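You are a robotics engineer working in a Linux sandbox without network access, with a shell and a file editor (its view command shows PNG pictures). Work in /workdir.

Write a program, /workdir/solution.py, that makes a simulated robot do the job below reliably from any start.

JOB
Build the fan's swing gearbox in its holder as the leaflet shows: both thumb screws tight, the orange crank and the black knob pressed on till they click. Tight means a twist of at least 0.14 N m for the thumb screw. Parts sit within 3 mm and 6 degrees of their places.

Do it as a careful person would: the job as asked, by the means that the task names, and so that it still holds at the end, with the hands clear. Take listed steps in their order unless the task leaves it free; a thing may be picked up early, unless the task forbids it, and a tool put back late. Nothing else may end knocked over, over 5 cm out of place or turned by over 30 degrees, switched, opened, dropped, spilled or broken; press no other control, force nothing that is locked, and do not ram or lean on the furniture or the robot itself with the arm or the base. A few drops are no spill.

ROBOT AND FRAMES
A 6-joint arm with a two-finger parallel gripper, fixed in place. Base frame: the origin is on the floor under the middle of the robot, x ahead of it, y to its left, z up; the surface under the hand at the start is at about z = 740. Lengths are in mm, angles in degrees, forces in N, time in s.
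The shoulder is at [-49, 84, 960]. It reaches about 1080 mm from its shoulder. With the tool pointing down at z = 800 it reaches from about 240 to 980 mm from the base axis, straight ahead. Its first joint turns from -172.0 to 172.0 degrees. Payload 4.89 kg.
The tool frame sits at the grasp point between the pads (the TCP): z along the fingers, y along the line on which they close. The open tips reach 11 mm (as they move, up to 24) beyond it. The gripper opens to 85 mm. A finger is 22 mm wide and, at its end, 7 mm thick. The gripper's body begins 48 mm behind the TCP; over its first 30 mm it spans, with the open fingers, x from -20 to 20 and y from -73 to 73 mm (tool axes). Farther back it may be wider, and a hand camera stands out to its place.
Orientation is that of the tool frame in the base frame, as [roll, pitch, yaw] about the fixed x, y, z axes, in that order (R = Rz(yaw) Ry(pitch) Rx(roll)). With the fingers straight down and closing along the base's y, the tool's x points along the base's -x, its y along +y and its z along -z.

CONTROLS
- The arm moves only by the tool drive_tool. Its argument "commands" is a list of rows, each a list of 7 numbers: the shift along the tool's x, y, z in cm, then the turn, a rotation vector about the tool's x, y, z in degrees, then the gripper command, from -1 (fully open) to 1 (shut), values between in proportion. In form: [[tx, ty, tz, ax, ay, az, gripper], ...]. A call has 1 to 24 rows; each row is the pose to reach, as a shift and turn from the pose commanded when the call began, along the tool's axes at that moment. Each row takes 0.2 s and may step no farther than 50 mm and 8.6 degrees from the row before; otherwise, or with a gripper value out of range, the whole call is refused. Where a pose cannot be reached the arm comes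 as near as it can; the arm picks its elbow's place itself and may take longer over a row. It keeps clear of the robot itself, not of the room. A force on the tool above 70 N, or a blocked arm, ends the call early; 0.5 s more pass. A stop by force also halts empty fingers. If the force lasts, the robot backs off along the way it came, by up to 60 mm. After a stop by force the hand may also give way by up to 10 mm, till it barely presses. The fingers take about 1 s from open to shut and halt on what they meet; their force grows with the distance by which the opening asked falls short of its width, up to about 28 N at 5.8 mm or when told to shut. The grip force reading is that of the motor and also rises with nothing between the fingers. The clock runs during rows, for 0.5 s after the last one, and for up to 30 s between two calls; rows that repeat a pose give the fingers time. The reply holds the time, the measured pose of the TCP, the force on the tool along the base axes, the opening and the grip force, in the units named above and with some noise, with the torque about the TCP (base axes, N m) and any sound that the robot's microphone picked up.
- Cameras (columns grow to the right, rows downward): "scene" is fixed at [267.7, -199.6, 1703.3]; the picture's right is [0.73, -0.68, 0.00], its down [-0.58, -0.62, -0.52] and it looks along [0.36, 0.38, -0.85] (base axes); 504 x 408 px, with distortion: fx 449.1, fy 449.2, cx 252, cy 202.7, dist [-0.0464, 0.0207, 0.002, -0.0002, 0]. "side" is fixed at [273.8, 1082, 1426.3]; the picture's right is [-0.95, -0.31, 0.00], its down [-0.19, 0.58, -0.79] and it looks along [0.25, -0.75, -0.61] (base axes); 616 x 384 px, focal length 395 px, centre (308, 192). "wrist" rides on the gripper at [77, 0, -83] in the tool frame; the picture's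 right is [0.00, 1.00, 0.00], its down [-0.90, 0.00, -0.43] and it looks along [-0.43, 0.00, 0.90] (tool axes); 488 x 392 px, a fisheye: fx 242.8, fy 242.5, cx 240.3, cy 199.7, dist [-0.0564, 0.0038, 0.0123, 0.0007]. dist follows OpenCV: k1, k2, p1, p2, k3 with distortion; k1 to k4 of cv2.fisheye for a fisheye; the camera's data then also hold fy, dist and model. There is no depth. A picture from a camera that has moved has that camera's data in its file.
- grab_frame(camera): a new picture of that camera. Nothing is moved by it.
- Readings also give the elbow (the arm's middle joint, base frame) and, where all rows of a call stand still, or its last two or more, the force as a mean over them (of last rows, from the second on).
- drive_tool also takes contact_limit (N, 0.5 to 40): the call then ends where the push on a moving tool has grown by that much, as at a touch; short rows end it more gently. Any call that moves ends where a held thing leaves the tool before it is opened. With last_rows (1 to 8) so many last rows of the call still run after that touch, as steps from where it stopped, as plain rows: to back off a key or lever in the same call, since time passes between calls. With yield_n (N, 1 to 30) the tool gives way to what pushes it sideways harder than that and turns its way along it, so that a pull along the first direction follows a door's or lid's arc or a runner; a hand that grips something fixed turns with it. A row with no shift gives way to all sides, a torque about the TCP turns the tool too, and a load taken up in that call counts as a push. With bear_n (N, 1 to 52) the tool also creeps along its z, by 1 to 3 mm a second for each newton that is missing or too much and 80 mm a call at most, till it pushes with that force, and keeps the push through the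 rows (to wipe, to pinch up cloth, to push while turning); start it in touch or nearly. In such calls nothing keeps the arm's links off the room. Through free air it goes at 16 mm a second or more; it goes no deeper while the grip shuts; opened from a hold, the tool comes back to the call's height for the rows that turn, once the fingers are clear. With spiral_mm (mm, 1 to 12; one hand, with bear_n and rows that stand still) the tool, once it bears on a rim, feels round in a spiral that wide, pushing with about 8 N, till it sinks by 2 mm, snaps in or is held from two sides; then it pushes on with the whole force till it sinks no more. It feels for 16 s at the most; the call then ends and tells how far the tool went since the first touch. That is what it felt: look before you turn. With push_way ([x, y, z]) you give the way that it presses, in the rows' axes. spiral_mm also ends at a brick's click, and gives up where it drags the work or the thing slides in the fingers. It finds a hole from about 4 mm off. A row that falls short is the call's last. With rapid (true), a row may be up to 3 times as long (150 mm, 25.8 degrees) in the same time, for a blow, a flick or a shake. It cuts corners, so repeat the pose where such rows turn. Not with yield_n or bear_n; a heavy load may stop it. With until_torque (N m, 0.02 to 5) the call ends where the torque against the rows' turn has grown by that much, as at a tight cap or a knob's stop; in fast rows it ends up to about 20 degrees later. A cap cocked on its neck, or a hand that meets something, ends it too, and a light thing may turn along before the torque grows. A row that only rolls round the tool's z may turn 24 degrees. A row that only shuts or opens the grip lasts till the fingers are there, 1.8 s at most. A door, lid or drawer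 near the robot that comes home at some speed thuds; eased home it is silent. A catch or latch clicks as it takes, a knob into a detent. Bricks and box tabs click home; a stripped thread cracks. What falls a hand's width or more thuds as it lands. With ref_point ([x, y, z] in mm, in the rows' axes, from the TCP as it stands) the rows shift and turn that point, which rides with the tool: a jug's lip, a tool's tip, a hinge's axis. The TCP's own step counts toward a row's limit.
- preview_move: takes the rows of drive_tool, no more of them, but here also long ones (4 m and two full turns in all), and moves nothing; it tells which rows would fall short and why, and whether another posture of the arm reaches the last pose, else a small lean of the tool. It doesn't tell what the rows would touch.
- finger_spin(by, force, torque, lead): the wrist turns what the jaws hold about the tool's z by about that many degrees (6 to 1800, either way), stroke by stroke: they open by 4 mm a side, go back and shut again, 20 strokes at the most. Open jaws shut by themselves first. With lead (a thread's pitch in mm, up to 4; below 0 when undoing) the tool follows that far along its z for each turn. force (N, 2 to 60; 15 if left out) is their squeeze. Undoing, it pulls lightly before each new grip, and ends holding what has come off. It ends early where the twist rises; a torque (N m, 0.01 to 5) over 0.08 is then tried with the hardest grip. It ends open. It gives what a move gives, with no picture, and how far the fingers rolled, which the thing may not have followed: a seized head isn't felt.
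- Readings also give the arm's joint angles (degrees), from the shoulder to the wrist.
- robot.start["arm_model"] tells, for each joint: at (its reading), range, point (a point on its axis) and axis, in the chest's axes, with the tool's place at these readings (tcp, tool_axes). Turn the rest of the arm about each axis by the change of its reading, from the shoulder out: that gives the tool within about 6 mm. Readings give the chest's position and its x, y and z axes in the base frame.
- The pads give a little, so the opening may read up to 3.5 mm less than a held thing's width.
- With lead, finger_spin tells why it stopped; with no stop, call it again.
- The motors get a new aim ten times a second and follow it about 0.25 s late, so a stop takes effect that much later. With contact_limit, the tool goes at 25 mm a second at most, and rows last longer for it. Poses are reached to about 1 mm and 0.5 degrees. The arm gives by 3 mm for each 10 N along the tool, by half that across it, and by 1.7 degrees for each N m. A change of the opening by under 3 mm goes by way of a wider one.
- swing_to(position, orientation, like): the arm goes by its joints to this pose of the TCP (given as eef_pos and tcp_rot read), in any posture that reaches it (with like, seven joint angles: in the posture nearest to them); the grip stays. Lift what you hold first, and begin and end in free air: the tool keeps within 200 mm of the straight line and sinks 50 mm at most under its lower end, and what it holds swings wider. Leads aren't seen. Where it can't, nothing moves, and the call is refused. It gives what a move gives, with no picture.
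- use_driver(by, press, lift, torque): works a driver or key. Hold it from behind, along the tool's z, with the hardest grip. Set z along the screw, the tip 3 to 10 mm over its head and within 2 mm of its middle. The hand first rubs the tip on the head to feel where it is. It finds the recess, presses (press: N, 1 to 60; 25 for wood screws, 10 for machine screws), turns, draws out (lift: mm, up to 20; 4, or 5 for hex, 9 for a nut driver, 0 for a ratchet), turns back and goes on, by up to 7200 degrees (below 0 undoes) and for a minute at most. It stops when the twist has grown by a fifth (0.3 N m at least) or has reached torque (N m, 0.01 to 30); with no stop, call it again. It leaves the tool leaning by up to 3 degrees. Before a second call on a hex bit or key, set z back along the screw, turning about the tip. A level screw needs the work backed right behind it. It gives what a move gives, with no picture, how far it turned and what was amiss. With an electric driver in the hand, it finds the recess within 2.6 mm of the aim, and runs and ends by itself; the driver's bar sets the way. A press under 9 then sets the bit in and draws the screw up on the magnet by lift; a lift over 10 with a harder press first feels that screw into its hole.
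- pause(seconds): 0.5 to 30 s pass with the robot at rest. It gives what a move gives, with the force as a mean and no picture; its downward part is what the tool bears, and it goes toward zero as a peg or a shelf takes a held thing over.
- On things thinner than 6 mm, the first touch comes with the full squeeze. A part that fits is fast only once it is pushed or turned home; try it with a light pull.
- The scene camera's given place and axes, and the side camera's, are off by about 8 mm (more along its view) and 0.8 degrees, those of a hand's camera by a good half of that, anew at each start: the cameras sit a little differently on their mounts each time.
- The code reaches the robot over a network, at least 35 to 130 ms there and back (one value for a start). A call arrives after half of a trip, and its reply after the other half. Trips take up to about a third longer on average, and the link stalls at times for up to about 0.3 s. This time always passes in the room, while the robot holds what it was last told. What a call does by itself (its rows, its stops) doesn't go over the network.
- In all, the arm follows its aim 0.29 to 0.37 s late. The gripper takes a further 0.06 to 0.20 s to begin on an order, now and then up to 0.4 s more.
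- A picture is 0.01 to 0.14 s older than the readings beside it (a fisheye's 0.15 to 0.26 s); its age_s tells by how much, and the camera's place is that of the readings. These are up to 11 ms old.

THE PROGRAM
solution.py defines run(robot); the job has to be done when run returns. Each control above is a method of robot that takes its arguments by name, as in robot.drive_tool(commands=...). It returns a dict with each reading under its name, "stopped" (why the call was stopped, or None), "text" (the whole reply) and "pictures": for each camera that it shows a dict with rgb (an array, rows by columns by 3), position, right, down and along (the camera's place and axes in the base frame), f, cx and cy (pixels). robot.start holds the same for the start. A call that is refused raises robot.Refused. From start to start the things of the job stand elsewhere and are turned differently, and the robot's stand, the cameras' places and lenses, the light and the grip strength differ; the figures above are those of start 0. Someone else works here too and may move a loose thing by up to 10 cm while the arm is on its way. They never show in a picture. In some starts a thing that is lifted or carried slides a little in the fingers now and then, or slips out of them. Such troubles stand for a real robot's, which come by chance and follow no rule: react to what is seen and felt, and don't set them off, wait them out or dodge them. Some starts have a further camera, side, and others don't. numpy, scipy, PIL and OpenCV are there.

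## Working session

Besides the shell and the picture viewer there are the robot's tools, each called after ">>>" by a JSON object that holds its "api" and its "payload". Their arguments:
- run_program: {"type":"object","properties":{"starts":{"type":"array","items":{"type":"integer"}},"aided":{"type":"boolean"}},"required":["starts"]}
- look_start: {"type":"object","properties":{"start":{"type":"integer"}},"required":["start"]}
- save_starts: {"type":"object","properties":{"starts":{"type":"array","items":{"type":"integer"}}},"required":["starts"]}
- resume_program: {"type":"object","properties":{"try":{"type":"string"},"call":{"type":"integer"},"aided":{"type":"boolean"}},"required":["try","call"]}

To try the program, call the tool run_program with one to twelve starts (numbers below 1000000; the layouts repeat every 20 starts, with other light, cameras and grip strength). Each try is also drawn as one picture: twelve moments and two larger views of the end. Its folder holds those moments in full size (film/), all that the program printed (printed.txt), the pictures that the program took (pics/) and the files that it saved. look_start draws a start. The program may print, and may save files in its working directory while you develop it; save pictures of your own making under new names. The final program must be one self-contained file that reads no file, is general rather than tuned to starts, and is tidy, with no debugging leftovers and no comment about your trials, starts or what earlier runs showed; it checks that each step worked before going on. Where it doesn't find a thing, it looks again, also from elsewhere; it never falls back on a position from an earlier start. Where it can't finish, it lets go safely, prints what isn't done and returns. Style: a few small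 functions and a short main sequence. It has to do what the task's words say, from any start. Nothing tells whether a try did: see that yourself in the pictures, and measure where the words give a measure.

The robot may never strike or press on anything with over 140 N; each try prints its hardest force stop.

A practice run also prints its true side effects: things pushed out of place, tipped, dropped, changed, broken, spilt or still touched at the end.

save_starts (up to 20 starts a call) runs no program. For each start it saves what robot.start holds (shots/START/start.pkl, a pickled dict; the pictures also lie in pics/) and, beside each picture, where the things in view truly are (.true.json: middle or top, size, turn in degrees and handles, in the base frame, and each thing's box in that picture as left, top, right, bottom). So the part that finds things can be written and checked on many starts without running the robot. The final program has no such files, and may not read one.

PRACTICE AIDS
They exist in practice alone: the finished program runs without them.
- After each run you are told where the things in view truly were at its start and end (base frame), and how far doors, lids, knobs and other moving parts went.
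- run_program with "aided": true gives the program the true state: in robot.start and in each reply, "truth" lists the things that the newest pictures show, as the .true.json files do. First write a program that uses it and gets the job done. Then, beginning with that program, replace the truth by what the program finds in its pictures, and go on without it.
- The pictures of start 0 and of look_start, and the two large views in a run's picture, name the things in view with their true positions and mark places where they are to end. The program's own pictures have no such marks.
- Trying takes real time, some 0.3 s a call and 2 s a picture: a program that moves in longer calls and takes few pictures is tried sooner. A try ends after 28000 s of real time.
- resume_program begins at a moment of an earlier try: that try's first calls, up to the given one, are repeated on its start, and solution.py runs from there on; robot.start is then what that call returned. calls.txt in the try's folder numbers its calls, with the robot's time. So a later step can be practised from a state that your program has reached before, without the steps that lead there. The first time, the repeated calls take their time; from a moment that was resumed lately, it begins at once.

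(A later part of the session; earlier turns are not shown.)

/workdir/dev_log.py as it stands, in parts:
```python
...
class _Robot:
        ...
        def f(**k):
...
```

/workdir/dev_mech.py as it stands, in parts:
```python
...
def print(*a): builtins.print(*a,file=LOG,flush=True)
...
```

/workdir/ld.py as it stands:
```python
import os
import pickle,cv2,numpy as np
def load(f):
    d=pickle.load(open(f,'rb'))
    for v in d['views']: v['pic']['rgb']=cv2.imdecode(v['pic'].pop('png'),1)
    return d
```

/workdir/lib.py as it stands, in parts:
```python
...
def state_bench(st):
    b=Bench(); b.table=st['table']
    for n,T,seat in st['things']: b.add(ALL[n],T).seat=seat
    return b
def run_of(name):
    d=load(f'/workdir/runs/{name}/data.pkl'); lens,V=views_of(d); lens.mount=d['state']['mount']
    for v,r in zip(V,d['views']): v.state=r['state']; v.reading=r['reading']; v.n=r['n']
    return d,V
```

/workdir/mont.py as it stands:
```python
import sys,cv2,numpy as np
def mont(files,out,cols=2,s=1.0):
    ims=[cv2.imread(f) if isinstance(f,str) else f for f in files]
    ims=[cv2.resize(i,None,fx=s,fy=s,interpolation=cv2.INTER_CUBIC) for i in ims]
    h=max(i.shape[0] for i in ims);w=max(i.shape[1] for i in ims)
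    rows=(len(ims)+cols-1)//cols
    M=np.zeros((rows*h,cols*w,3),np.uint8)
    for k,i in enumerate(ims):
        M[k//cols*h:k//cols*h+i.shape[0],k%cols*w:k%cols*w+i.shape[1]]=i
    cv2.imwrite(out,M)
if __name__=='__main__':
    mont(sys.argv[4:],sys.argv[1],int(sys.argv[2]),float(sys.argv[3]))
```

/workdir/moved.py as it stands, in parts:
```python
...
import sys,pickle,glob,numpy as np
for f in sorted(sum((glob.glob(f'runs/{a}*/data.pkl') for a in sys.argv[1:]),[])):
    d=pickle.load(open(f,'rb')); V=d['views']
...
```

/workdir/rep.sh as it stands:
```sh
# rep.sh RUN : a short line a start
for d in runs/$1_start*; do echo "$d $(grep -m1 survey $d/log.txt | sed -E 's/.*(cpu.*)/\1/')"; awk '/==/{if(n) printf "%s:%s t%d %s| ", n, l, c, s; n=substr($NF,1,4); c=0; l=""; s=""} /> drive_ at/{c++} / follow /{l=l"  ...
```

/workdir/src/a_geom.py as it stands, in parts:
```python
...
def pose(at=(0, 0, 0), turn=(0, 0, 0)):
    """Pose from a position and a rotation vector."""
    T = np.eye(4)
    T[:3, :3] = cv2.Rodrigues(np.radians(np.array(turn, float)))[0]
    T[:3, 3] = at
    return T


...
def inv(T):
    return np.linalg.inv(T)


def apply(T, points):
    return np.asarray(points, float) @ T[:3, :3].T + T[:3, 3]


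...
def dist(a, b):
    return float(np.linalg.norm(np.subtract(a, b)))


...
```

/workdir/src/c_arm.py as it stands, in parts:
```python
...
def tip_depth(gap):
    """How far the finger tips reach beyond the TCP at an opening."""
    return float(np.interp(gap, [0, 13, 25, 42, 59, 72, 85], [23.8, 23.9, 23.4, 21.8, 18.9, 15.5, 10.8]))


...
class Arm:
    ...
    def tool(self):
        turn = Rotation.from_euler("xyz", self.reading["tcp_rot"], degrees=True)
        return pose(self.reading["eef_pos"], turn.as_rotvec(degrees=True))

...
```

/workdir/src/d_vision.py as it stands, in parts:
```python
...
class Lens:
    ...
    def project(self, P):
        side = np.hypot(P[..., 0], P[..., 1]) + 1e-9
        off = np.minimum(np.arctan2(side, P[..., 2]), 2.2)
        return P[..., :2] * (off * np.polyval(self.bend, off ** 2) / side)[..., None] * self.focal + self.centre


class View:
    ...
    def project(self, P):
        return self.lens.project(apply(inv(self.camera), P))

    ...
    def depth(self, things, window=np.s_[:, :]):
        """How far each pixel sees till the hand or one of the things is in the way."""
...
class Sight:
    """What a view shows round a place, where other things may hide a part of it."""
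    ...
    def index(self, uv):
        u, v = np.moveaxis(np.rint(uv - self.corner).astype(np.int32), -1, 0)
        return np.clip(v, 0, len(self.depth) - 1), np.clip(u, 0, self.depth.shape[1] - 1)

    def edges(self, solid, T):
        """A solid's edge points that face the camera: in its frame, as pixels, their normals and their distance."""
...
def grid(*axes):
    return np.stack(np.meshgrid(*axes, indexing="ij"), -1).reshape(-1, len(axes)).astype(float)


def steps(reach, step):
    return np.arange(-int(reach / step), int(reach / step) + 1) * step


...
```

>>> {"api": "run_program", "payload": {"starts": [31,35,26,32,33,34], "aided": true}}

```text
start 31: the program ran to its end; ended at 1088 s after 482 calls; force stops 0; side effects: none; picture: runs/019_start31/film.png
truly, at the start (base frame, mm): gear case middle [891.0, 611.0, 759.0], turned 144.0 degrees; brass bush middle [682.0, 348.0, 746.0], turned -139.0 degrees; brass bush middle [581.0, 504.0, 746.0], turned 22.0 degrees; worm saddle middle [638.0, 85.0, 750.0], turned -83.0 degrees; worm saddle middle [499.0, 306.0, 750.0], turned 169.0 degrees; large gear middle [706.0, 254.0, 777.0], turned -29.0 degrees; clutch spindle middle [800.0, -20.0, 780.0], turned -90.0 degrees; worm wheel middle [706.0, -170.0, 743.0], turned -150.0 degrees; clutch collar middle [798.0, 115.0, 743.0], turned 140.0 degrees; gear sleeve middle [798.0, 294.0, 747.0], turned 112.0 degrees; worm shaft middle [760.0, 541.0, 756.0], turned -90.0 degrees; gearbox cover middle [673.0, 654.0, 746.0], turned 166.0 degrees; thumb screw middle [893.0, -78.0, 755.0], turned -17.0 degrees; thumb screw middle [608.0, 15.0, 755.0], turned -45.0 degrees; pull knob middle [621.0, 234.0, 751.0], turned 155.0 degrees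; swing crank middle [504.0, 58.0, 749.0], turned -81.0 degrees
truly, at the end (base frame, mm): gear case middle [713.0, 200.0, 769.0], turned -90.0 degrees; worm saddle middle [683.0, 231.0, 778.0], turned 90.0 degrees; worm saddle middle [736.0, 231.0, 778.0], turned -90.0 degrees; large gear middle [711.0, 183.0, 783.0], turned -10.0 degrees; clutch spindle middle [711.0, 210.0, 787.0], turned -80.0 degrees; worm wheel middle [711.0, 210.0, 776.0], turned 169.0 degrees; clutch collar middle [711.0, 210.0, 783.0], turned 97.0 degrees; gear sleeve middle [710.0, 184.0, 779.0], turned 123.0 degrees; worm shaft middle [709.0, 231.0, 776.0], turned -90.0 degrees; gearbox cover middle [711.0, 200.0, 794.0], turned -90.0 degrees; thumb screw middle [710.0, 251.0, 794.0], turned -43.0 degrees; thumb screw middle [710.0, 149.0, 794.0], turned -77.0 degrees; pull knob middle [711.0, 210.0, 819.0], turned 148.0 degrees; swing crank middle [710.0, 183.0, 809.0], turned -90.0 degrees; leaflet middle [1011.0, 234.0, 873.0], turned -89.0 degrees

start 35: the program ran to its end; ended at 1056 s after 483 calls; force stops 0; side effects: none; picture: runs/019_start35/film.png
truly, at the start (base frame, mm): gear case middle [529.0, 522.0, 759.0], turned 178.0 degrees; brass bush middle [542.0, 409.0, 746.0], turned 43.0 degrees; brass bush middle [502.0, 167.0, 746.0], turned 145.0 degrees; worm saddle middle [388.0, 519.0, 750.0], turned -60.0 degrees; worm saddle middle [439.0, 620.0, 750.0], turned -167.0 degrees; large gear middle [662.0, 321.0, 777.0], turned 32.0 degrees; clutch spindle middle [750.0, 130.0, 780.0], turned -90.0 degrees; worm wheel middle [473.0, 445.0, 743.0], turned -107.0 degrees; clutch collar middle [619.0, 148.0, 743.0], turned -15.0 degrees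; gear sleeve middle [604.0, 205.0, 747.0], turned -9.0 degrees; worm shaft middle [710.0, 691.0, 756.0], turned -90.0 degrees; gearbox cover middle [662.0, 464.0, 752.0], turned 109.0 degrees; thumb screw middle [754.0, 34.0, 760.0], turned -42.0 degrees; thumb screw middle [824.0, 226.0, 755.0], turned -17.0 degrees; pull knob middle [606.0, 107.0, 751.0], turned 151.0 degrees; swing crank middle [737.0, -10.0, 749.0], turned 92.0 degrees
truly, at the end (base frame, mm): gear case middle [663.0, 350.0, 769.0], turned -90.0 degrees; worm saddle middle [633.0, 380.0, 778.0], turned -89.0 degrees; worm saddle middle [686.0, 381.0, 778.0], turned -89.0 degrees; large gear middle [661.0, 333.0, 783.0], turned 50.0 degrees; clutch spindle middle [661.0, 360.0, 787.0], turned -83.0 degrees; worm wheel middle [660.0, 360.0, 776.0], turned -89.0 degrees; clutch collar middle [660.0, 360.0, 783.0], turned 7.0 degrees; worm shaft middle [660.0, 380.0, 776.0], turned -90.0 degrees; gearbox cover middle [661.0, 350.0, 794.0], turned -90.0 degrees; thumb screw middle [660.0, 299.0, 794.0], turned -85.0 degrees; thumb screw middle [660.0, 401.0, 794.0], turned -55.0 degrees; pull knob middle [661.0, 360.0, 819.0], turned 157.0 degrees; swing crank middle [661.0, 333.0, 809.0], turned -90.0 degrees; leaflet middle [972.0, 395.0, 873.0], turned -90.0 degrees

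start 26: the program ran to its end; ended at 990 s after 468 calls; force stops 0; side effects: none; picture: runs/019_start26/film.png
truly, at the start (base frame, mm): gear case middle [571.0, 423.0, 759.0], turned 5.0 degrees; brass bush middle [674.0, 353.0, 746.0], turned 147.0 degrees; brass bush middle [383.0, 376.0, 746.0], turned -124.0 degrees; worm saddle middle [388.0, 304.0, 750.0], turned -150.0 degrees; worm saddle middle [497.0, 586.0, 750.0], turned 72.0 degrees; large gear middle [774.0, 238.0, 767.0], turned 86.0 degrees; clutch spindle middle [700.0, 30.0, 780.0], turned -90.0 degrees; worm wheel middle [446.0, 175.0, 743.0], turned -25.0 degrees; clutch collar middle [512.0, -93.0, 743.0], turned 94.0 degrees; gear sleeve middle [581.0, -11.0, 747.0], turned 26.0 degrees; worm shaft middle [660.0, 591.0, 756.0], turned -90.0 degrees; gearbox cover middle [828.0, 599.0, 746.0], turned -91.0 degrees; thumb screw middle [786.0, 182.0, 755.0], turned 81.0 degrees; thumb screw middle [586.0, 101.0, 755.0], turned -108.0 degrees; pull knob middle [516.0, 335.0, 751.0], turned 62.0 degrees; swing crank middle [423.0, 97.0, 749.0], turned -53.0 degrees
truly, at the end (base frame, mm): gear case middle [613.0, 250.0, 769.0], turned -90.0 degrees; brass bush middle [610.0, 260.0, 760.0], turned 142.0 degrees; brass bush middle [611.0, 234.0, 760.0], turned -105.0 degrees; worm saddle middle [584.0, 281.0, 778.0], turned -90.0 degrees; worm saddle middle [637.0, 281.0, 778.0], turned 90.0 degrees; large gear middle [611.0, 234.0, 783.0], turned 79.0 degrees; clutch spindle middle [610.0, 260.0, 787.0], turned -91.0 degrees; worm wheel middle [610.0, 260.0, 776.0], turned 57.0 degrees; clutch collar middle [610.0, 260.0, 783.0], turned 80.0 degrees; gear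 sleeve middle [611.0, 233.0, 779.0], turned -10.0 degrees; worm shaft middle [609.0, 281.0, 776.0], turned -89.0 degrees; gearbox cover middle [610.0, 250.0, 794.0], turned -90.0 degrees; thumb screw middle [610.0, 301.0, 794.0], turned 39.0 degrees; thumb screw middle [610.0, 199.0, 794.0], turned -157.0 degrees; pull knob middle [610.0, 260.0, 819.0], turned 55.0 degrees; swing crank middle [610.0, 233.0, 809.0], turned -91.0 degrees

start 32: the program ran to its end; ended at 1047 s after 468 calls; force stops 0; side effects: none; picture: runs/019_start32/film.png
truly, at the start (base frame, mm): gear case middle [120.0, 638.0, 759.0], turned -139.0 degrees; brass bush middle [198.0, 746.0, 746.0], turned -64.0 degrees; brass bush middle [446.0, 818.0, 746.0], turned 162.0 degrees; worm saddle middle [67.0, 984.0, 750.0], turned 126.0 degrees; worm saddle middle [362.0, 932.0, 750.0], turned 32.0 degrees; large gear middle [309.0, 620.0, 767.0], turned 111.0 degrees; clutch spindle middle [580.0, 622.0, 780.0], turned -45.0 degrees; worm wheel middle [342.0, 482.0, 743.0], turned 97.0 degrees; clutch collar middle [406.0, 590.0, 743.0], turned 19.0 degrees; gear sleeve middle [646.0, 501.0, 747.0], turned 51.0 degrees; worm shaft middle [155.0, 990.0, 756.0], turned -45.0 degrees; gearbox cover middle [-32.0, 722.0, 746.0], turned -19.0 degrees; thumb screw middle [501.0, 468.0, 755.0], turned -60.0 degrees; thumb screw middle [354.0, 398.0, 755.0], turned 66.0 degrees; pull knob middle [276.0, 790.0, 751.0], turned -125.0 degrees; swing crank middle [395.0, 860.0, 749.0], turned 43.0 degrees
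truly, at the end (base frame, mm): gear case middle [363.0, 716.0, 769.0], turned -45.0 degrees; brass bush middle [373.0, 703.0, 760.0], turned -168.0 degrees; worm saddle middle [321.0, 717.0, 778.0], turned 135.0 degrees; worm saddle middle [358.0, 754.0, 778.0], turned 135.0 degrees; large gear middle [372.0, 703.0, 783.0], turned 129.0 degrees; clutch spindle middle [354.0, 721.0, 787.0], turned -44.0 degrees; worm wheel middle [354.0, 721.0, 776.0], turned 134.0 degrees; clutch collar middle [354.0, 721.0, 783.0], turned 73.0 degrees; gear sleeve middle [372.0, 703.0, 779.0], turned 79.0 degrees; worm shaft middle [339.0, 735.0, 776.0], turned -46.0 degrees; gearbox cover middle [361.0, 714.0, 794.0], turned -45.0 degrees; thumb screw middle [397.0, 678.0, 794.0], turned -111.0 degrees; thumb screw middle [325.0, 750.0, 794.0], turned 28.0 degrees; pull knob middle [354.0, 721.0, 819.0], turned -128.0 degrees; swing crank middle [372.0, 703.0, 809.0], turned -45.0 degrees; leaflet middle [626.0, 885.0, 873.0], turned -49.0 degrees

start 33: the program ran to its end; ended at 1292 s after 623 calls; force stops 0; side effects: none; picture: runs/019_start33/film.png
truly, at the start (base frame, mm): gear case middle [506.0, 402.0, 759.0], turned -41.0 degrees; brass bush middle [454.0, 261.0, 746.0], turned -109.0 degrees; brass bush middle [841.0, 536.0, 746.0], turned 50.0 degrees; worm saddle middle [507.0, 690.0, 750.0], turned 79.0 degrees; worm saddle middle [461.0, 513.0, 750.0], turned -110.0 degrees; large gear middle [553.0, 43.0, 767.0], turned 89.0 degrees; clutch spindle middle [750.0, 80.0, 780.0], turned -90.0 degrees; worm wheel middle [648.0, -53.0, 743.0], turned 66.0 degrees; clutch collar middle [742.0, 365.0, 743.0], turned 84.0 degrees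; gear sleeve middle [606.0, -75.0, 747.0], turned 176.0 degrees; worm shaft middle [710.0, 641.0, 756.0], turned -90.0 degrees; gearbox cover middle [636.0, 493.0, 746.0], turned -102.0 degrees; thumb screw middle [826.0, 252.0, 755.0], turned -103.0 degrees; thumb screw middle [834.0, 131.0, 755.0], turned -109.0 degrees; pull knob middle [784.0, 351.0, 751.0], turned -93.0 degrees; swing crank middle [660.0, 175.0, 749.0], turned -151.0 degrees
truly, at the end (base frame, mm): gear case middle [663.0, 300.0, 769.0], turned -89.0 degrees; worm saddle middle [633.0, 331.0, 778.0], turned -89.0 degrees; large gear middle [661.0, 284.0, 783.0], turned 96.0 degrees; clutch spindle middle [660.0, 310.0, 787.0], turned -81.0 degrees; worm wheel middle [660.0, 310.0, 776.0], turned 119.0 degrees; clutch collar middle [660.0, 310.0, 783.0], turned 131.0 degrees; gear sleeve middle [661.0, 284.0, 779.0], turned 135.0 degrees; worm shaft middle [660.0, 331.0, 776.0], turned -89.0 degrees; gearbox cover middle [660.0, 300.0, 794.0], turned -90.0 degrees; thumb screw middle [660.0, 351.0, 794.0], turned -168.0 degrees; thumb screw middle [660.0, 249.0, 794.0], turned -148.0 degrees; pull knob middle [660.0, 310.0, 819.0], turned -91.0 degrees; swing crank middle [661.0, 284.0, 809.0], turned -89.0 degrees; leaflet middle [968.0, 418.0, 873.0], turned -89.0 degrees
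Trying to fit the gear case: it doesn't go in.
Trying to fit the thumb screw: it doesn't go in.

start 34: the program ran to its end; ended at 1063 s after 470 calls; force stops 0; side effects: none; picture: runs/019_start34/film.png
truly, at the start (base frame, mm): gear case middle [46.0, 897.0, 759.0], turned 33.0 degrees; brass bush middle [476.0, 396.0, 746.0], turned -43.0 degrees; worm saddle middle [384.0, 699.0, 750.0], turned -26.0 degrees; worm saddle middle [296.0, 449.0, 750.0], turned 131.0 degrees; large gear middle [243.0, 341.0, 767.0], turned -115.0 degrees; clutch spindle middle [580.0, 481.0, 780.0], turned -45.0 degrees; worm wheel middle [614.0, 311.0, 743.0], turned -84.0 degrees; clutch collar middle [428.0, 423.0, 743.0], turned -42.0 degrees; gear sleeve middle [629.0, 551.0, 747.0], turned -94.0 degrees; worm shaft middle [155.0, 849.0, 756.0], turned -45.0 degrees; gearbox cover middle [196.0, 440.0, 746.0], turned 48.0 degrees; thumb screw middle [452.0, 701.0, 755.0], turned 52.0 degrees; thumb screw middle [619.0, 471.0, 760.0], turned -35.0 degrees; pull knob middle [588.0, 609.0, 751.0], turned 18.0 degrees; swing crank middle [522.0, 310.0, 749.0], turned 120.0 degrees
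truly, at the end (base frame, mm): gear case middle [363.0, 575.0, 769.0], turned -44.0 degrees; brass bush middle [372.0, 562.0, 760.0], turned -70.0 degrees; worm saddle middle [357.0, 613.0, 778.0], turned 136.0 degrees; worm saddle middle [320.0, 575.0, 778.0], turned 136.0 degrees; large gear middle [372.0, 561.0, 783.0], turned -112.0 degrees; clutch spindle middle [354.0, 580.0, 787.0], turned -46.0 degrees; worm wheel middle [354.0, 580.0, 776.0], turned -106.0 degrees; clutch collar middle [354.0, 580.0, 783.0], turned -87.0 degrees; gear sleeve middle [372.0, 562.0, 779.0], turned -144.0 degrees; worm shaft middle [338.0, 593.0, 776.0], turned -44.0 degrees; gearbox cover middle [361.0, 573.0, 794.0], turned -44.0 degrees; thumb screw middle [397.0, 537.0, 794.0], turned 9.0 degrees; thumb screw middle [324.0, 609.0, 794.0], turned -77.0 degrees; pull knob middle [354.0, 580.0, 819.0], turned 26.0 degrees; swing crank middle [372.0, 562.0, 809.0], turned -44.0 degrees; leaflet middle [647.0, 768.0, 873.0], turned -43.0 degrees
```

```bash
cd /workdir; sh rep.sh 019; cat > seg.sh <<'E'
# seg.sh RUN from to : the log between two patterns, condensed
sed -n "/$2/,/$3/p" runs/$1/log.txt | grep -vE "seen_in|NONE" | sed -E 's/ +/ /g; s/> drive_ at//; s/F \[.*\] gap [0-9.]+//; s/row [0-9]+: touch//; s/^\[([0-9]+) [0-9]+s\]/\1/' | awk '/^[0-9]+  \[/{c++; if(c%3&&c>2) next} !/^[0-9]+  \[/{c=0} {print}' | cut -c1-150
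E
sh seg.sh 019_start33 "== gear case" "== brass"; sh seg.sh 019_start33 "== thumb" "finger"
```

```text
runs/019_start26 cpu 59
case: .79 .77 t1 | bush: .80 .83 t3 | bush: .82 .86 t1 | sadd: .73 .72 t1 | sadd: .73 .72 t1 | spin: .66 .66 t1 | gear: .74 .76 t1 | slee: .91 .89 t2 !0.39| whee: .62 .78 t1 | shaf: .52 .54 t1 | coll: .87 .87 t2 | cove: .77 .74 t1 | scre: .79 .80 t1 | scre: .90 .89 t1 | knob: .75 .79 t6 | cran: .79 .79 t2 
runs/019_start31 cpu 56
case: .74 .72 t0 | case: .52 .56 t2 | bush: .64 .72 t1 | bush: .65 .72 t3 | sadd: .68 .73 t1 | sadd: .69 .69 t1 | spin: .63 .64 t1 | gear: .75 .76 t1 | slee: .92 .92 t2 | whee: .75 .72 t1 | shaf: .61 .63 t1 | coll: .02 .90 .90 t2 | cove: .75 .76 t1 | scre: .88 .85 t1 | scre: .92 .91 t1 | knob: .85 .85 t1 | cran: .75 .75 t1 
runs/019_start32 cpu 54
case: .81 .79 t3 | bush: .79 .83 t1 | bush: .85 .85 t1 | sadd: .60 .62 t1 | sadd: .71 .70 t1 | spin: .62 .67 t1 | gear: .67 .69 t1 | slee: .90 .91 t2 | whee: .64 .73 t1 | shaf: .56 .57 t1 | coll: .90 .89 t2 | cove: .73 .73 t1 | scre: .88 .87 t1 | scre: .89 .88 t1 | knob: .84 .84 t1 | cran: .76 .79 t1 
runs/019_start33 cpu 59
case: .83 .81 t36 !0.36!0.32| case: .79 .77 t2 | bush: .87 .90 t3 | bush: .91 .90 t1 | sadd: .60 .65 t3 | sadd: .74 .75 t1 | spin: .61 .64 t1 !0.28!0.25| gear: .69 .70 t1 | slee: .92 .93 t2 | whee: .71 .65 t1 | shaf: .63 .61 t1 | coll: .88 .89 t2 | cove: .79 .79 t1 | scre: .76 .80 t1 | scre: .84 .84 t36 !0.31!0.27| scre: .85 .84 t2 | knob: .82 .85 t1 | cran: .78 .78 t1 
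runs/019_start34 cpu 58
case: .72 .73 t1 | bush: .67 .77 t3 | bush: .83 .86 t3 | sadd: .67 .66 t1 | sadd: .64 .65 t1 | spin: .70 .70 t1 | gear: .63 .68 t1 | slee: .85 .83 t2 !0.28!0.28| whee: .78 .81 t1 | shaf: .50 .47 t3 | coll: .89 .87 t2 | cove: .74 .74 t1 | scre: .87 .90 t1 | scre: .75 .74 t1 | knob: .72 .79 t1 | cran: .79 .69 t1 
runs/019_start35 cpu 60
case: .70 .74 t0 | case: .79 .77 t2 | bush: .87 .87 t3 | bush: .85 .86 t3 | sadd: .63 .68 t1 | sadd: .64 .66 t1 | spin: .66 .70 t1 | gear: .69 .74 t1 | slee: .77 .84 t4 !0.39!0.37| whee: .74 .78 t1 | shaf: .57 .54 t1 | coll: .86 .85 t2 | cove: .75 .74 t1 | scre: .75 .76 t1 | scre: .89 .89 t3 | knob: .82 .82 t1 | cran: .78 .77 t1 
39 == gear case
43 follow v20 0.83 err [0.1 0.3 0.4] tilt 0/0 yaw -41/-41 
45 follow v21 0.81 err [0.1 0.3 0.4] tilt 0/0 yaw -41/-41 
49 take v22 w 56 gap 55.9 gf 38.4 lean 0 tip [ 0. -0. 16.4] err [0.1 0.3 0.4] tilt 0/0 yaw -41/-41 
49 choose_end v22 drop 0.0 final True head -0 lean 0 
53 steadiness v24 0.36 
53 steadiness v24 0.32 
53 measure_grip v24 None mid [-0.13 3.02 16.83] err [ 0.3 -0.3 6.9] tilt 0/0 yaw -90/-90 
53 choose_end v24 drop 0.0 final True head -0 lean 0 
56  [-0.04 0.29 6.9 ] err [ 0. -0.9 7.3] tilt 0/0 yaw -90/-90  
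57  [0.39 0.43 6.6 ] err [ 0.2 -0.2 7. ] tilt 0/0 yaw -90/-90  
58  [0.39 0.26 6.6 ] err [ 0. -0.2 7. ] tilt 0/0 yaw -90/-90  
63  [ 0.18 -0.4 6.5 ] err [-0.6 -0. 6.9] tilt 0/0 yaw -90/-90  
68  [0.58 0.1 6.3 ] err [-0.1 -0.4 6.7] tilt 0/0 yaw -90/-90  
73  [-0.26 0.56 6.8 ] err [ 0.3 -0.7 7.2] tilt 0/0 yaw -90/-90  
78  [ 0.02 -0.27 6.5 ] err [ 0.5 -0.9 6.9] tilt 0/0 yaw -90/-90  
83  [0.3 0.3 6.6] err [ 0.1 -0.2 7. ] tilt 0/0 yaw -90/-90  
88  [-0.15 -0.2 6.6 ] err [-0.4 -0.6 7. ] tilt 0/0 yaw -90/-90  
93  [ 0.52 -0.31 6.4 ] err [ 0.4 -0.4 6.8] tilt 0/0 yaw -90/-90  
98  [-0.34 0.5 10.7 ] err [ 0.3 -0.5 7.1] tilt 0/0 yaw -90/-90  
103  [-0.82 -0.94 11.5 ] err [-0.2 -0. 6.9] tilt 0/0 yaw -90/-90  
108  [0.58 0.64 6.9 ] err [ 0.5 -0.7 6.3] tilt 1/1 yaw -90/-90  
113  [-0.01 0.6 6.5 ] err [ 0.4 -0.8 6.9] tilt 0/0 yaw -90/-90  
114 lower v24 False drop 0.0 
114 TROUBLE put it doesn't go in gap 55.9
114 == gear case
114 choose_end v24 drop 0.0 final False head -0 lean 0 
116  [ -80.87 -182.46 -3.5 ] err [-0.7 -0.1 6.9] tilt 0/0 yaw -90/-90  
118 set_down v24 
123 follow v26 0.79 err [-0.3 0.2 0.4] tilt 0/0 yaw -90/-90 
125 follow v27 0.77 err [-0.4 0.2 0.4] tilt 0/0 yaw -90/-90 
129 take v28 w 56 gap 56.1 gf 37.9 lean 0 tip [ 0.5 -0.1 16.1] err [-0.4 0.2 0.4] tilt 0/0 yaw -90/-90 
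129 choose_end v28 drop 0.0 final True head -180 lean 0 
133 steadiness v30 0.93 
133 steadiness v30 0.91 
133 measure_grip v30 None mid [-1.02 -3.06 16.53] err [ 0.1 -0.1 0.1] tilt 0/0 yaw -90/-90 
133 choose_end v30 drop 0.0 final True head 180 lean 0 
136  [-0.47 0.58 0.8 ] err [0.4 0.6 0.2] tilt 0/0 yaw -90/-90  
136 lower v30 True drop 0.0 
140 is_seated v31 True err [-0.2 0.1 0.4] tilt 0/0 yaw -90/-90 
140 == brass bush
382 == thumb screw
386 follow v110 0.76 err [0.3 0. 0.9] tilt 0/0 
388 follow v111 0.80 err [0.3 0.1 0.9] tilt 0/0 
392 take v112 w 21.5 gap 21.5 gf 38.3 lean 0 tip [-0.1 0.1 19.5] err [ 0.3 -0.9 0.9] tilt 0/0 
392 choose_end v112 drop 0.0 final True head 95 lean 0 
396 steadiness v114 0.98 
396 steadiness v114 0.96 
396 measure_grip v114 None mid [ 0.15 0. 27.52] err [-0.7 0.4 0.2] tilt 0/0 
396 choose_end v114 drop 0.0 final True head 95 lean 0 
399  [51.34 0.05 33.3 ] err [-0. -0. 0.2] tilt 0/0  
399 lower v114 True drop 0.0 
403 is_seated v115 True err [0. 0. 0.4] tilt 0/0 
403 == thumb screw
407 follow v117 0.84 err [-0.3 0.2 0.9] tilt 0/0 
409 follow v118 0.84 err [-0.3 0.1 0.9] tilt 0/0 
413 take v119 w 21.5 gap 22.1 gf 38.8 lean 0 tip [ 0. 0.1 19.3] err [-0.3 0.1 0.9] tilt 0/0 
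413 choose_end v119 drop 0.0 final True head 95 lean 0 
417 steadiness v121 0.31 
417 steadiness v121 0.27 
417 measure_grip v121 None mid [-0.03 -0.06 27.32] err [-0.3 0.3 5.3] tilt 0/2 
417 choose_end v121 drop 0.0 final True head 95 lean 0 
420  [-52.07 -0.57 37.9 ] err [-0.1 0.6 4.8] tilt 0/0  
421  [-51.82 -0.03 38. ] err [0.5 0.6 4.9] tilt 0/0  
422  [-51.62 0.07 38. ] err [0.6 0.4 4.9] tilt 0/0  
427  [-51.84 -0.73 38.1 ] err [0.7 0.5 5. ] tilt 0/0  
432  [-50.88 0.5 38.2 ] err [ 0.9 -0.4 5.1] tilt 0/0  
437  [-52. 0.54 38. ] err [ 1. -0.3 4.9] tilt 0/0  
442  [-51.36 -1.2 38.1 ] err [-0.8 0. 5. ] tilt 0/0  
447  [-50.76 0. 38. ] err [ 0.6 -0.6 4.9] tilt 0/1  
452  [-51.95 -0.02 37.7 ] err [ 0.5 -0.3 4.6] tilt 0/0  
457  [-50.77 -0.83 38.6 ] err [-0.4 0.4 5.5] tilt 0/1  
462  [-51.54 1. 38.3 ] err [-0.5 -0.7 5.2] tilt 0/1  
467  [-51.88 -1.17 37.9 ] err [-0.7 -0.4 4.8] tilt 0/0  
472  [-50.36 0.05 41.6 ] err [-1.4 -0.1 5.5] tilt 0/0  
477  [-52.33 0.45 42. ] err [-1.1 0.1 4.9] tilt 0/0  
478 lower v121 False drop 0.0 
478 TROUBLE put it doesn't go in gap 21.3
478 == thumb screw
478 choose_end v121 drop 0.0 final False head 95 lean 0 
480  [-142.11 -100.54 -5.1 ] err [-0.4 -0.5 5.8] tilt 0/0  
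482 set_down v121 
486 follow v123 0.85 err [ 0.6 -0.4 0.9] tilt 0/0 
488 follow v124 0.84 err [ 0.6 -0.4 0.9] tilt 0/0 
492 take v125 w 21.5 gap 21.4 gf 39.2 lean 0 tip [ 0.5 0.3 19.3] err [ 0.6 -0.4 0.9] tilt 0/0 
492 choose_end v125 drop 0.0 final True head 127 lean 0 
496 steadiness v127 0.92 
496 steadiness v127 0.95 
496 measure_grip v127 None mid [-0.6 -0.06 27.32] err [0.1 0. 0.5] tilt 0/0 
496 choose_end v127 drop 0.0 final True head 127 lean 0 
499  [-51.45 0.25 33.2 ] err [0.7 0.1 0.1] tilt 0/0  
499 lower v127 True drop 0.0 
503 is_seated v128 True err [ 0.4 -0. 0.4] tilt 0/0 
535 > drive_  row 6: the torque grew by the amount asked
538 > finger  8.0 the twist at the wrist rose to the torque asked for
```

```bash
cd /workdir && export OMP_NUM_THREADS=1 OPENBLAS_NUM_THREADS=1 && cat > t22.py <<'E'
from lib import *
import sys,copy
def slide(kind,grip,width,ref,views):
    solid=kind.solid; T=ref.tool@grip; sg=Sight(ref,apply(T,solid.middle),solid.radius+15,[])
    P,uv,n,far=sg.edges(solid,T); ok=sg.depth[sg.index(uv)]>far; P,n=apply(grip,P[ok]),n[ok]
    down=-ref.tool[2,:3]; pv=np.array([0,0,tip_depth(width)-4])
    H=grid(np.arange(0,12.1,.5),steps(18,3)); M=np.array([pose(pv+s*down,(0,a,0))@pose(-pv) for s,a in H])
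    UV=np.array([ref.lens.project(apply(inv(ref.lens.mount)@m,P)) for m in M]); i0=int(np.argmin(abs(H).sum(1)))
    def prof(v,UV):
        im=cv2.GaussianBlur(np.sqrt(v.rgb+10),(0,0),.7); L=UV[:,:,None]+steps(3,1)[:,None]*n[:,None]
        p=cv2.remap(im,np.float32(L.reshape(len(UV),-1,2)),None,cv2.INTER_LINEAR).reshape(len(UV),len(P),7,3)
        g=np.linalg.norm(np.diff(p,axis=2),axis=3); g=g-g.mean(2,keepdims=True)
        return g/np.sqrt((g**2).sum(2,keepdims=True)+.1)
    a=prof(ref,UV[i0:i0+1]); sc=np.mean([(prof(v,UV)*a).sum((1,2)) for v in views],0)/(a*a).sum()
    b=sc.argmax(); return sc[i0],sc[b],H[b]
def go(name):
    d,V=run_of(name); o=[]
    for i,v in enumerate(V):
        if v.tag[-1]=='put' and V[i-1].tag[-1]=='put' and V[i-2].tag[-1]=='take':
            b=state_bench(v.state); k=b.things[v.state['held']].kind; g=v.state['grip']; m=apply(v.tool@g,k.solid.middle)
            c=[u for u in v.truth if u['name']==k.name]; u=min(c,key=lambda u:dist(u['centre'],m)) if c else dict(centre=m*np.nan,tilt=-1)
            o.append((name,i,k.name,*slide(k,g,v.state['width'],V[i-2],V[i-1:i+1]),(m-u['centre']).round(1),u['tilt']))
    return o
import multiprocessing as mp
R=sum(mp.Pool(2).map(go,[f[5:] for a in sys.argv[1:] for f in sorted(glob.glob(f'runs/{a}*'))],1),[])
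print(len(R),'kept pct',np.percentile([r[3] for r in R],[0,2,10,50]))
for r in R:
    if r[4]-r[3]>.03 or abs(r[6]).max()>1.8 or r[3]<.5: print(r[0],r[1],r[2],f'{r[3]:.2f} {r[4]:.2f}',*r[5:])
E
time python t22.py 016 018 019
```

```text
251 kept pct [-0.07  0.2   0.41  0.67]
016_start21 125 clutch collar 0.43 0.46 [ 0.5 -3. ] [-0.7 -0.1 -0.7] 0
016_start23 45 worm saddle 0.43 0.44 [ 0. -3.] [ 0.3 -0.5  0.2] 0
016_start23 52 worm saddle 0.42 0.42 [ 0. -6.] [-0.3 -0.5 -0.5] 1
016_start23 66 large gear 0.33 0.33 [0. 0.] [-0.3 -1.  -0.5] 0
016_start23 73 gear sleeve 0.18 0.25 [0.5 6. ] [ 0.1  0.  -0.5] 0
016_start23 91 worm shaft 0.55 0.62 [0.5 0. ] [-0.4  0.2 -1.4] 30
016_start24 74 gear sleeve 0.29 0.29 [0. 0.] [ 0.1 -0.2 -0.6] 0
016_start25 38 brass bush 0.49 0.51 [ 0. -3.] [-0.6  0.2  0.3] 1
016_start25 45 worm saddle 0.47 0.47 [0. 0.] [-0.3 -0.4 -0.4] 0
016_start25 61 clutch spindle 0.36 0.39 [ 1.5 -3. ] [ 0.6  0.7 -3.1] 1
016_start25 75 gear sleeve 0.31 0.31 [0. 0.] [-0.2  0.2 -0. ] 0
016_start28 74 gear sleeve 0.37 0.37 [0. 0.] [0.2 0.3 0.6] 1
016_start28 88 worm shaft 0.61 0.62 [0. 6.] [-0.2 -0.6 -2. ] 15
016_start28 102 gearbox cover 0.41 0.42 [0.5 0. ] [ 0.1  0.2 -0.1] 0
016_start29 45 worm saddle 0.44 0.44 [0.5 3. ] [ 0.2 -0.7 -0.5] 0
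016_start29 74 gear sleeve 0.28 0.31 [ 0. -3.] [-0.3 -0.1  0.1] 0
016_start29 93 worm shaft 0.38 0.51 [ 1. -6.] [-0.   0.5 -2.5] 45
018_start24 75 gear sleeve 0.43 0.43 [0. 0.] [-0.9  0.   0.6] 0
018_start24 89 worm shaft 0.45 0.47 [ 0.5 -9. ] [0.2 0.6 0.5] 59
018_start24 103 gearbox cover 0.49 0.50 [0.5 0. ] [-0.6  0.1  0.5] 1
018_start24 112 thumb screw 0.41 0.41 [0. 0.] [0.1 0.2 0.5] 1
018_start30 73 gear sleeve 0.35 0.35 [0. 0.] [-0.2 -0.1 -0.1] 0
018_start39 106 gearbox cover 0.48 0.53 [0.5 0. ] [-0.3 -0.9 -0.5] 0
018_start42 52 worm saddle 0.72 0.76 [ 0. -3.] [ 0.5 -0.6 -0.2] 0
018_start42 73 gear sleeve 0.33 0.34 [0. 9.] [-0.5 -0.  -0.3] 1
018_start42 94 clutch collar 0.50 0.51 [0. 3.] [-0.1  0.5 -0.7] 0
018_start42 101 gearbox cover 0.43 0.44 [0.5 0. ] [0.2 0.6 0.5] 0
019_start26 52 worm saddle 0.43 0.47 [ 0.5 -9. ] [-0.4 -0.5  0. ] 0
019_start26 73 gear sleeve 0.15 0.25 [ 10.5 -18. ] [-0.1  0.2  0. ] 0
019_start26 94 clutch collar 0.33 0.39 [ 0.5 -3. ] [-0.2  0.6 -0.6] 0
019_start31 49 worm saddle 0.45 0.45 [0. 0.] [-0.  -0.2 -0.1] 0
019_start31 63 clutch spindle 0.43 0.43 [0. 0.] [ 0.1  0.4 -0.3] 0
019_start31 77 gear sleeve 0.37 0.37 [0. 0.] [-0.1 -0.2  0.5] 0
019_start31 100 clutch collar 0.56 0.59 [0.5 0. ] [ 0.5 -0.6  0.1] 0
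019_start32 59 clutch spindle 0.47 0.47 [0. 0.] [-0.6  0.1  0.1] 0
019_start32 73 gear sleeve 0.35 0.36 [ 0. -3.] [ 0.3 -0.5 -0.2] 0
019_start32 87 worm shaft 0.30 0.44 [ 1.5 18. ] [ 0.8 -0.4  0.6] 60
019_start32 94 clutch collar 0.42 0.48 [0.5 0. ] [-0.2 -0.5 -0.7] 0
019_start33 24 gear case 0.13 0.70 [6.5 0. ] [ 0.3 -0.1  6.9] 0
019_start33 65 clutch spindle 0.39 0.51 [1. 0.] [-0.5  0.4  1.6] 0
019_start33 79 gear sleeve 0.37 0.37 [0. 0.] [-0.2 -0.3  0.1] 0
019_start33 100 clutch collar 0.48 0.50 [0. 3.] [-0.1  0.3  0.3] 0
019_start33 121 thumb screw -0.07 0.61 [5. 0.] [-0.3  0.3  5.3] 2
019_start34 45 worm saddle 0.45 0.53 [ 1. -9.] [ 0.1 -0.6 -0.3] 0
019_start34 59 clutch spindle 0.41 0.49 [2. 6.] [-0.6  0.   0.5] 0
019_start34 73 gear sleeve 0.05 0.27 [10. -3.] [-0.7  0.5 -0.2] 0
019_start34 94 clutch collar 0.35 0.46 [  1. -18.] [ 0.7  0.1 -0. ] 0
019_start35 28 gear case 0.49 0.49 [0. 0.] [0.3 0.3 0.6] 0
019_start35 49 worm saddle 0.40 0.43 [ 0. -3.] [-0.4  0.4  0.1] 0
019_start35 77 gear sleeve 0.20 0.21 [0. 9.] [-0.4  0.5 -0. ] 0
019_start35 91 worm shaft 0.56 0.64 [0.5 0. ] [-0.5 -0.8  0.4] 30
019_start35 105 gearbox cover 0.41 0.42 [ 0. -3.] [ 0.1 -0.2  0.2] 1
real	0m20.395s
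user	0m33.939s
sys	0m4.365s
```

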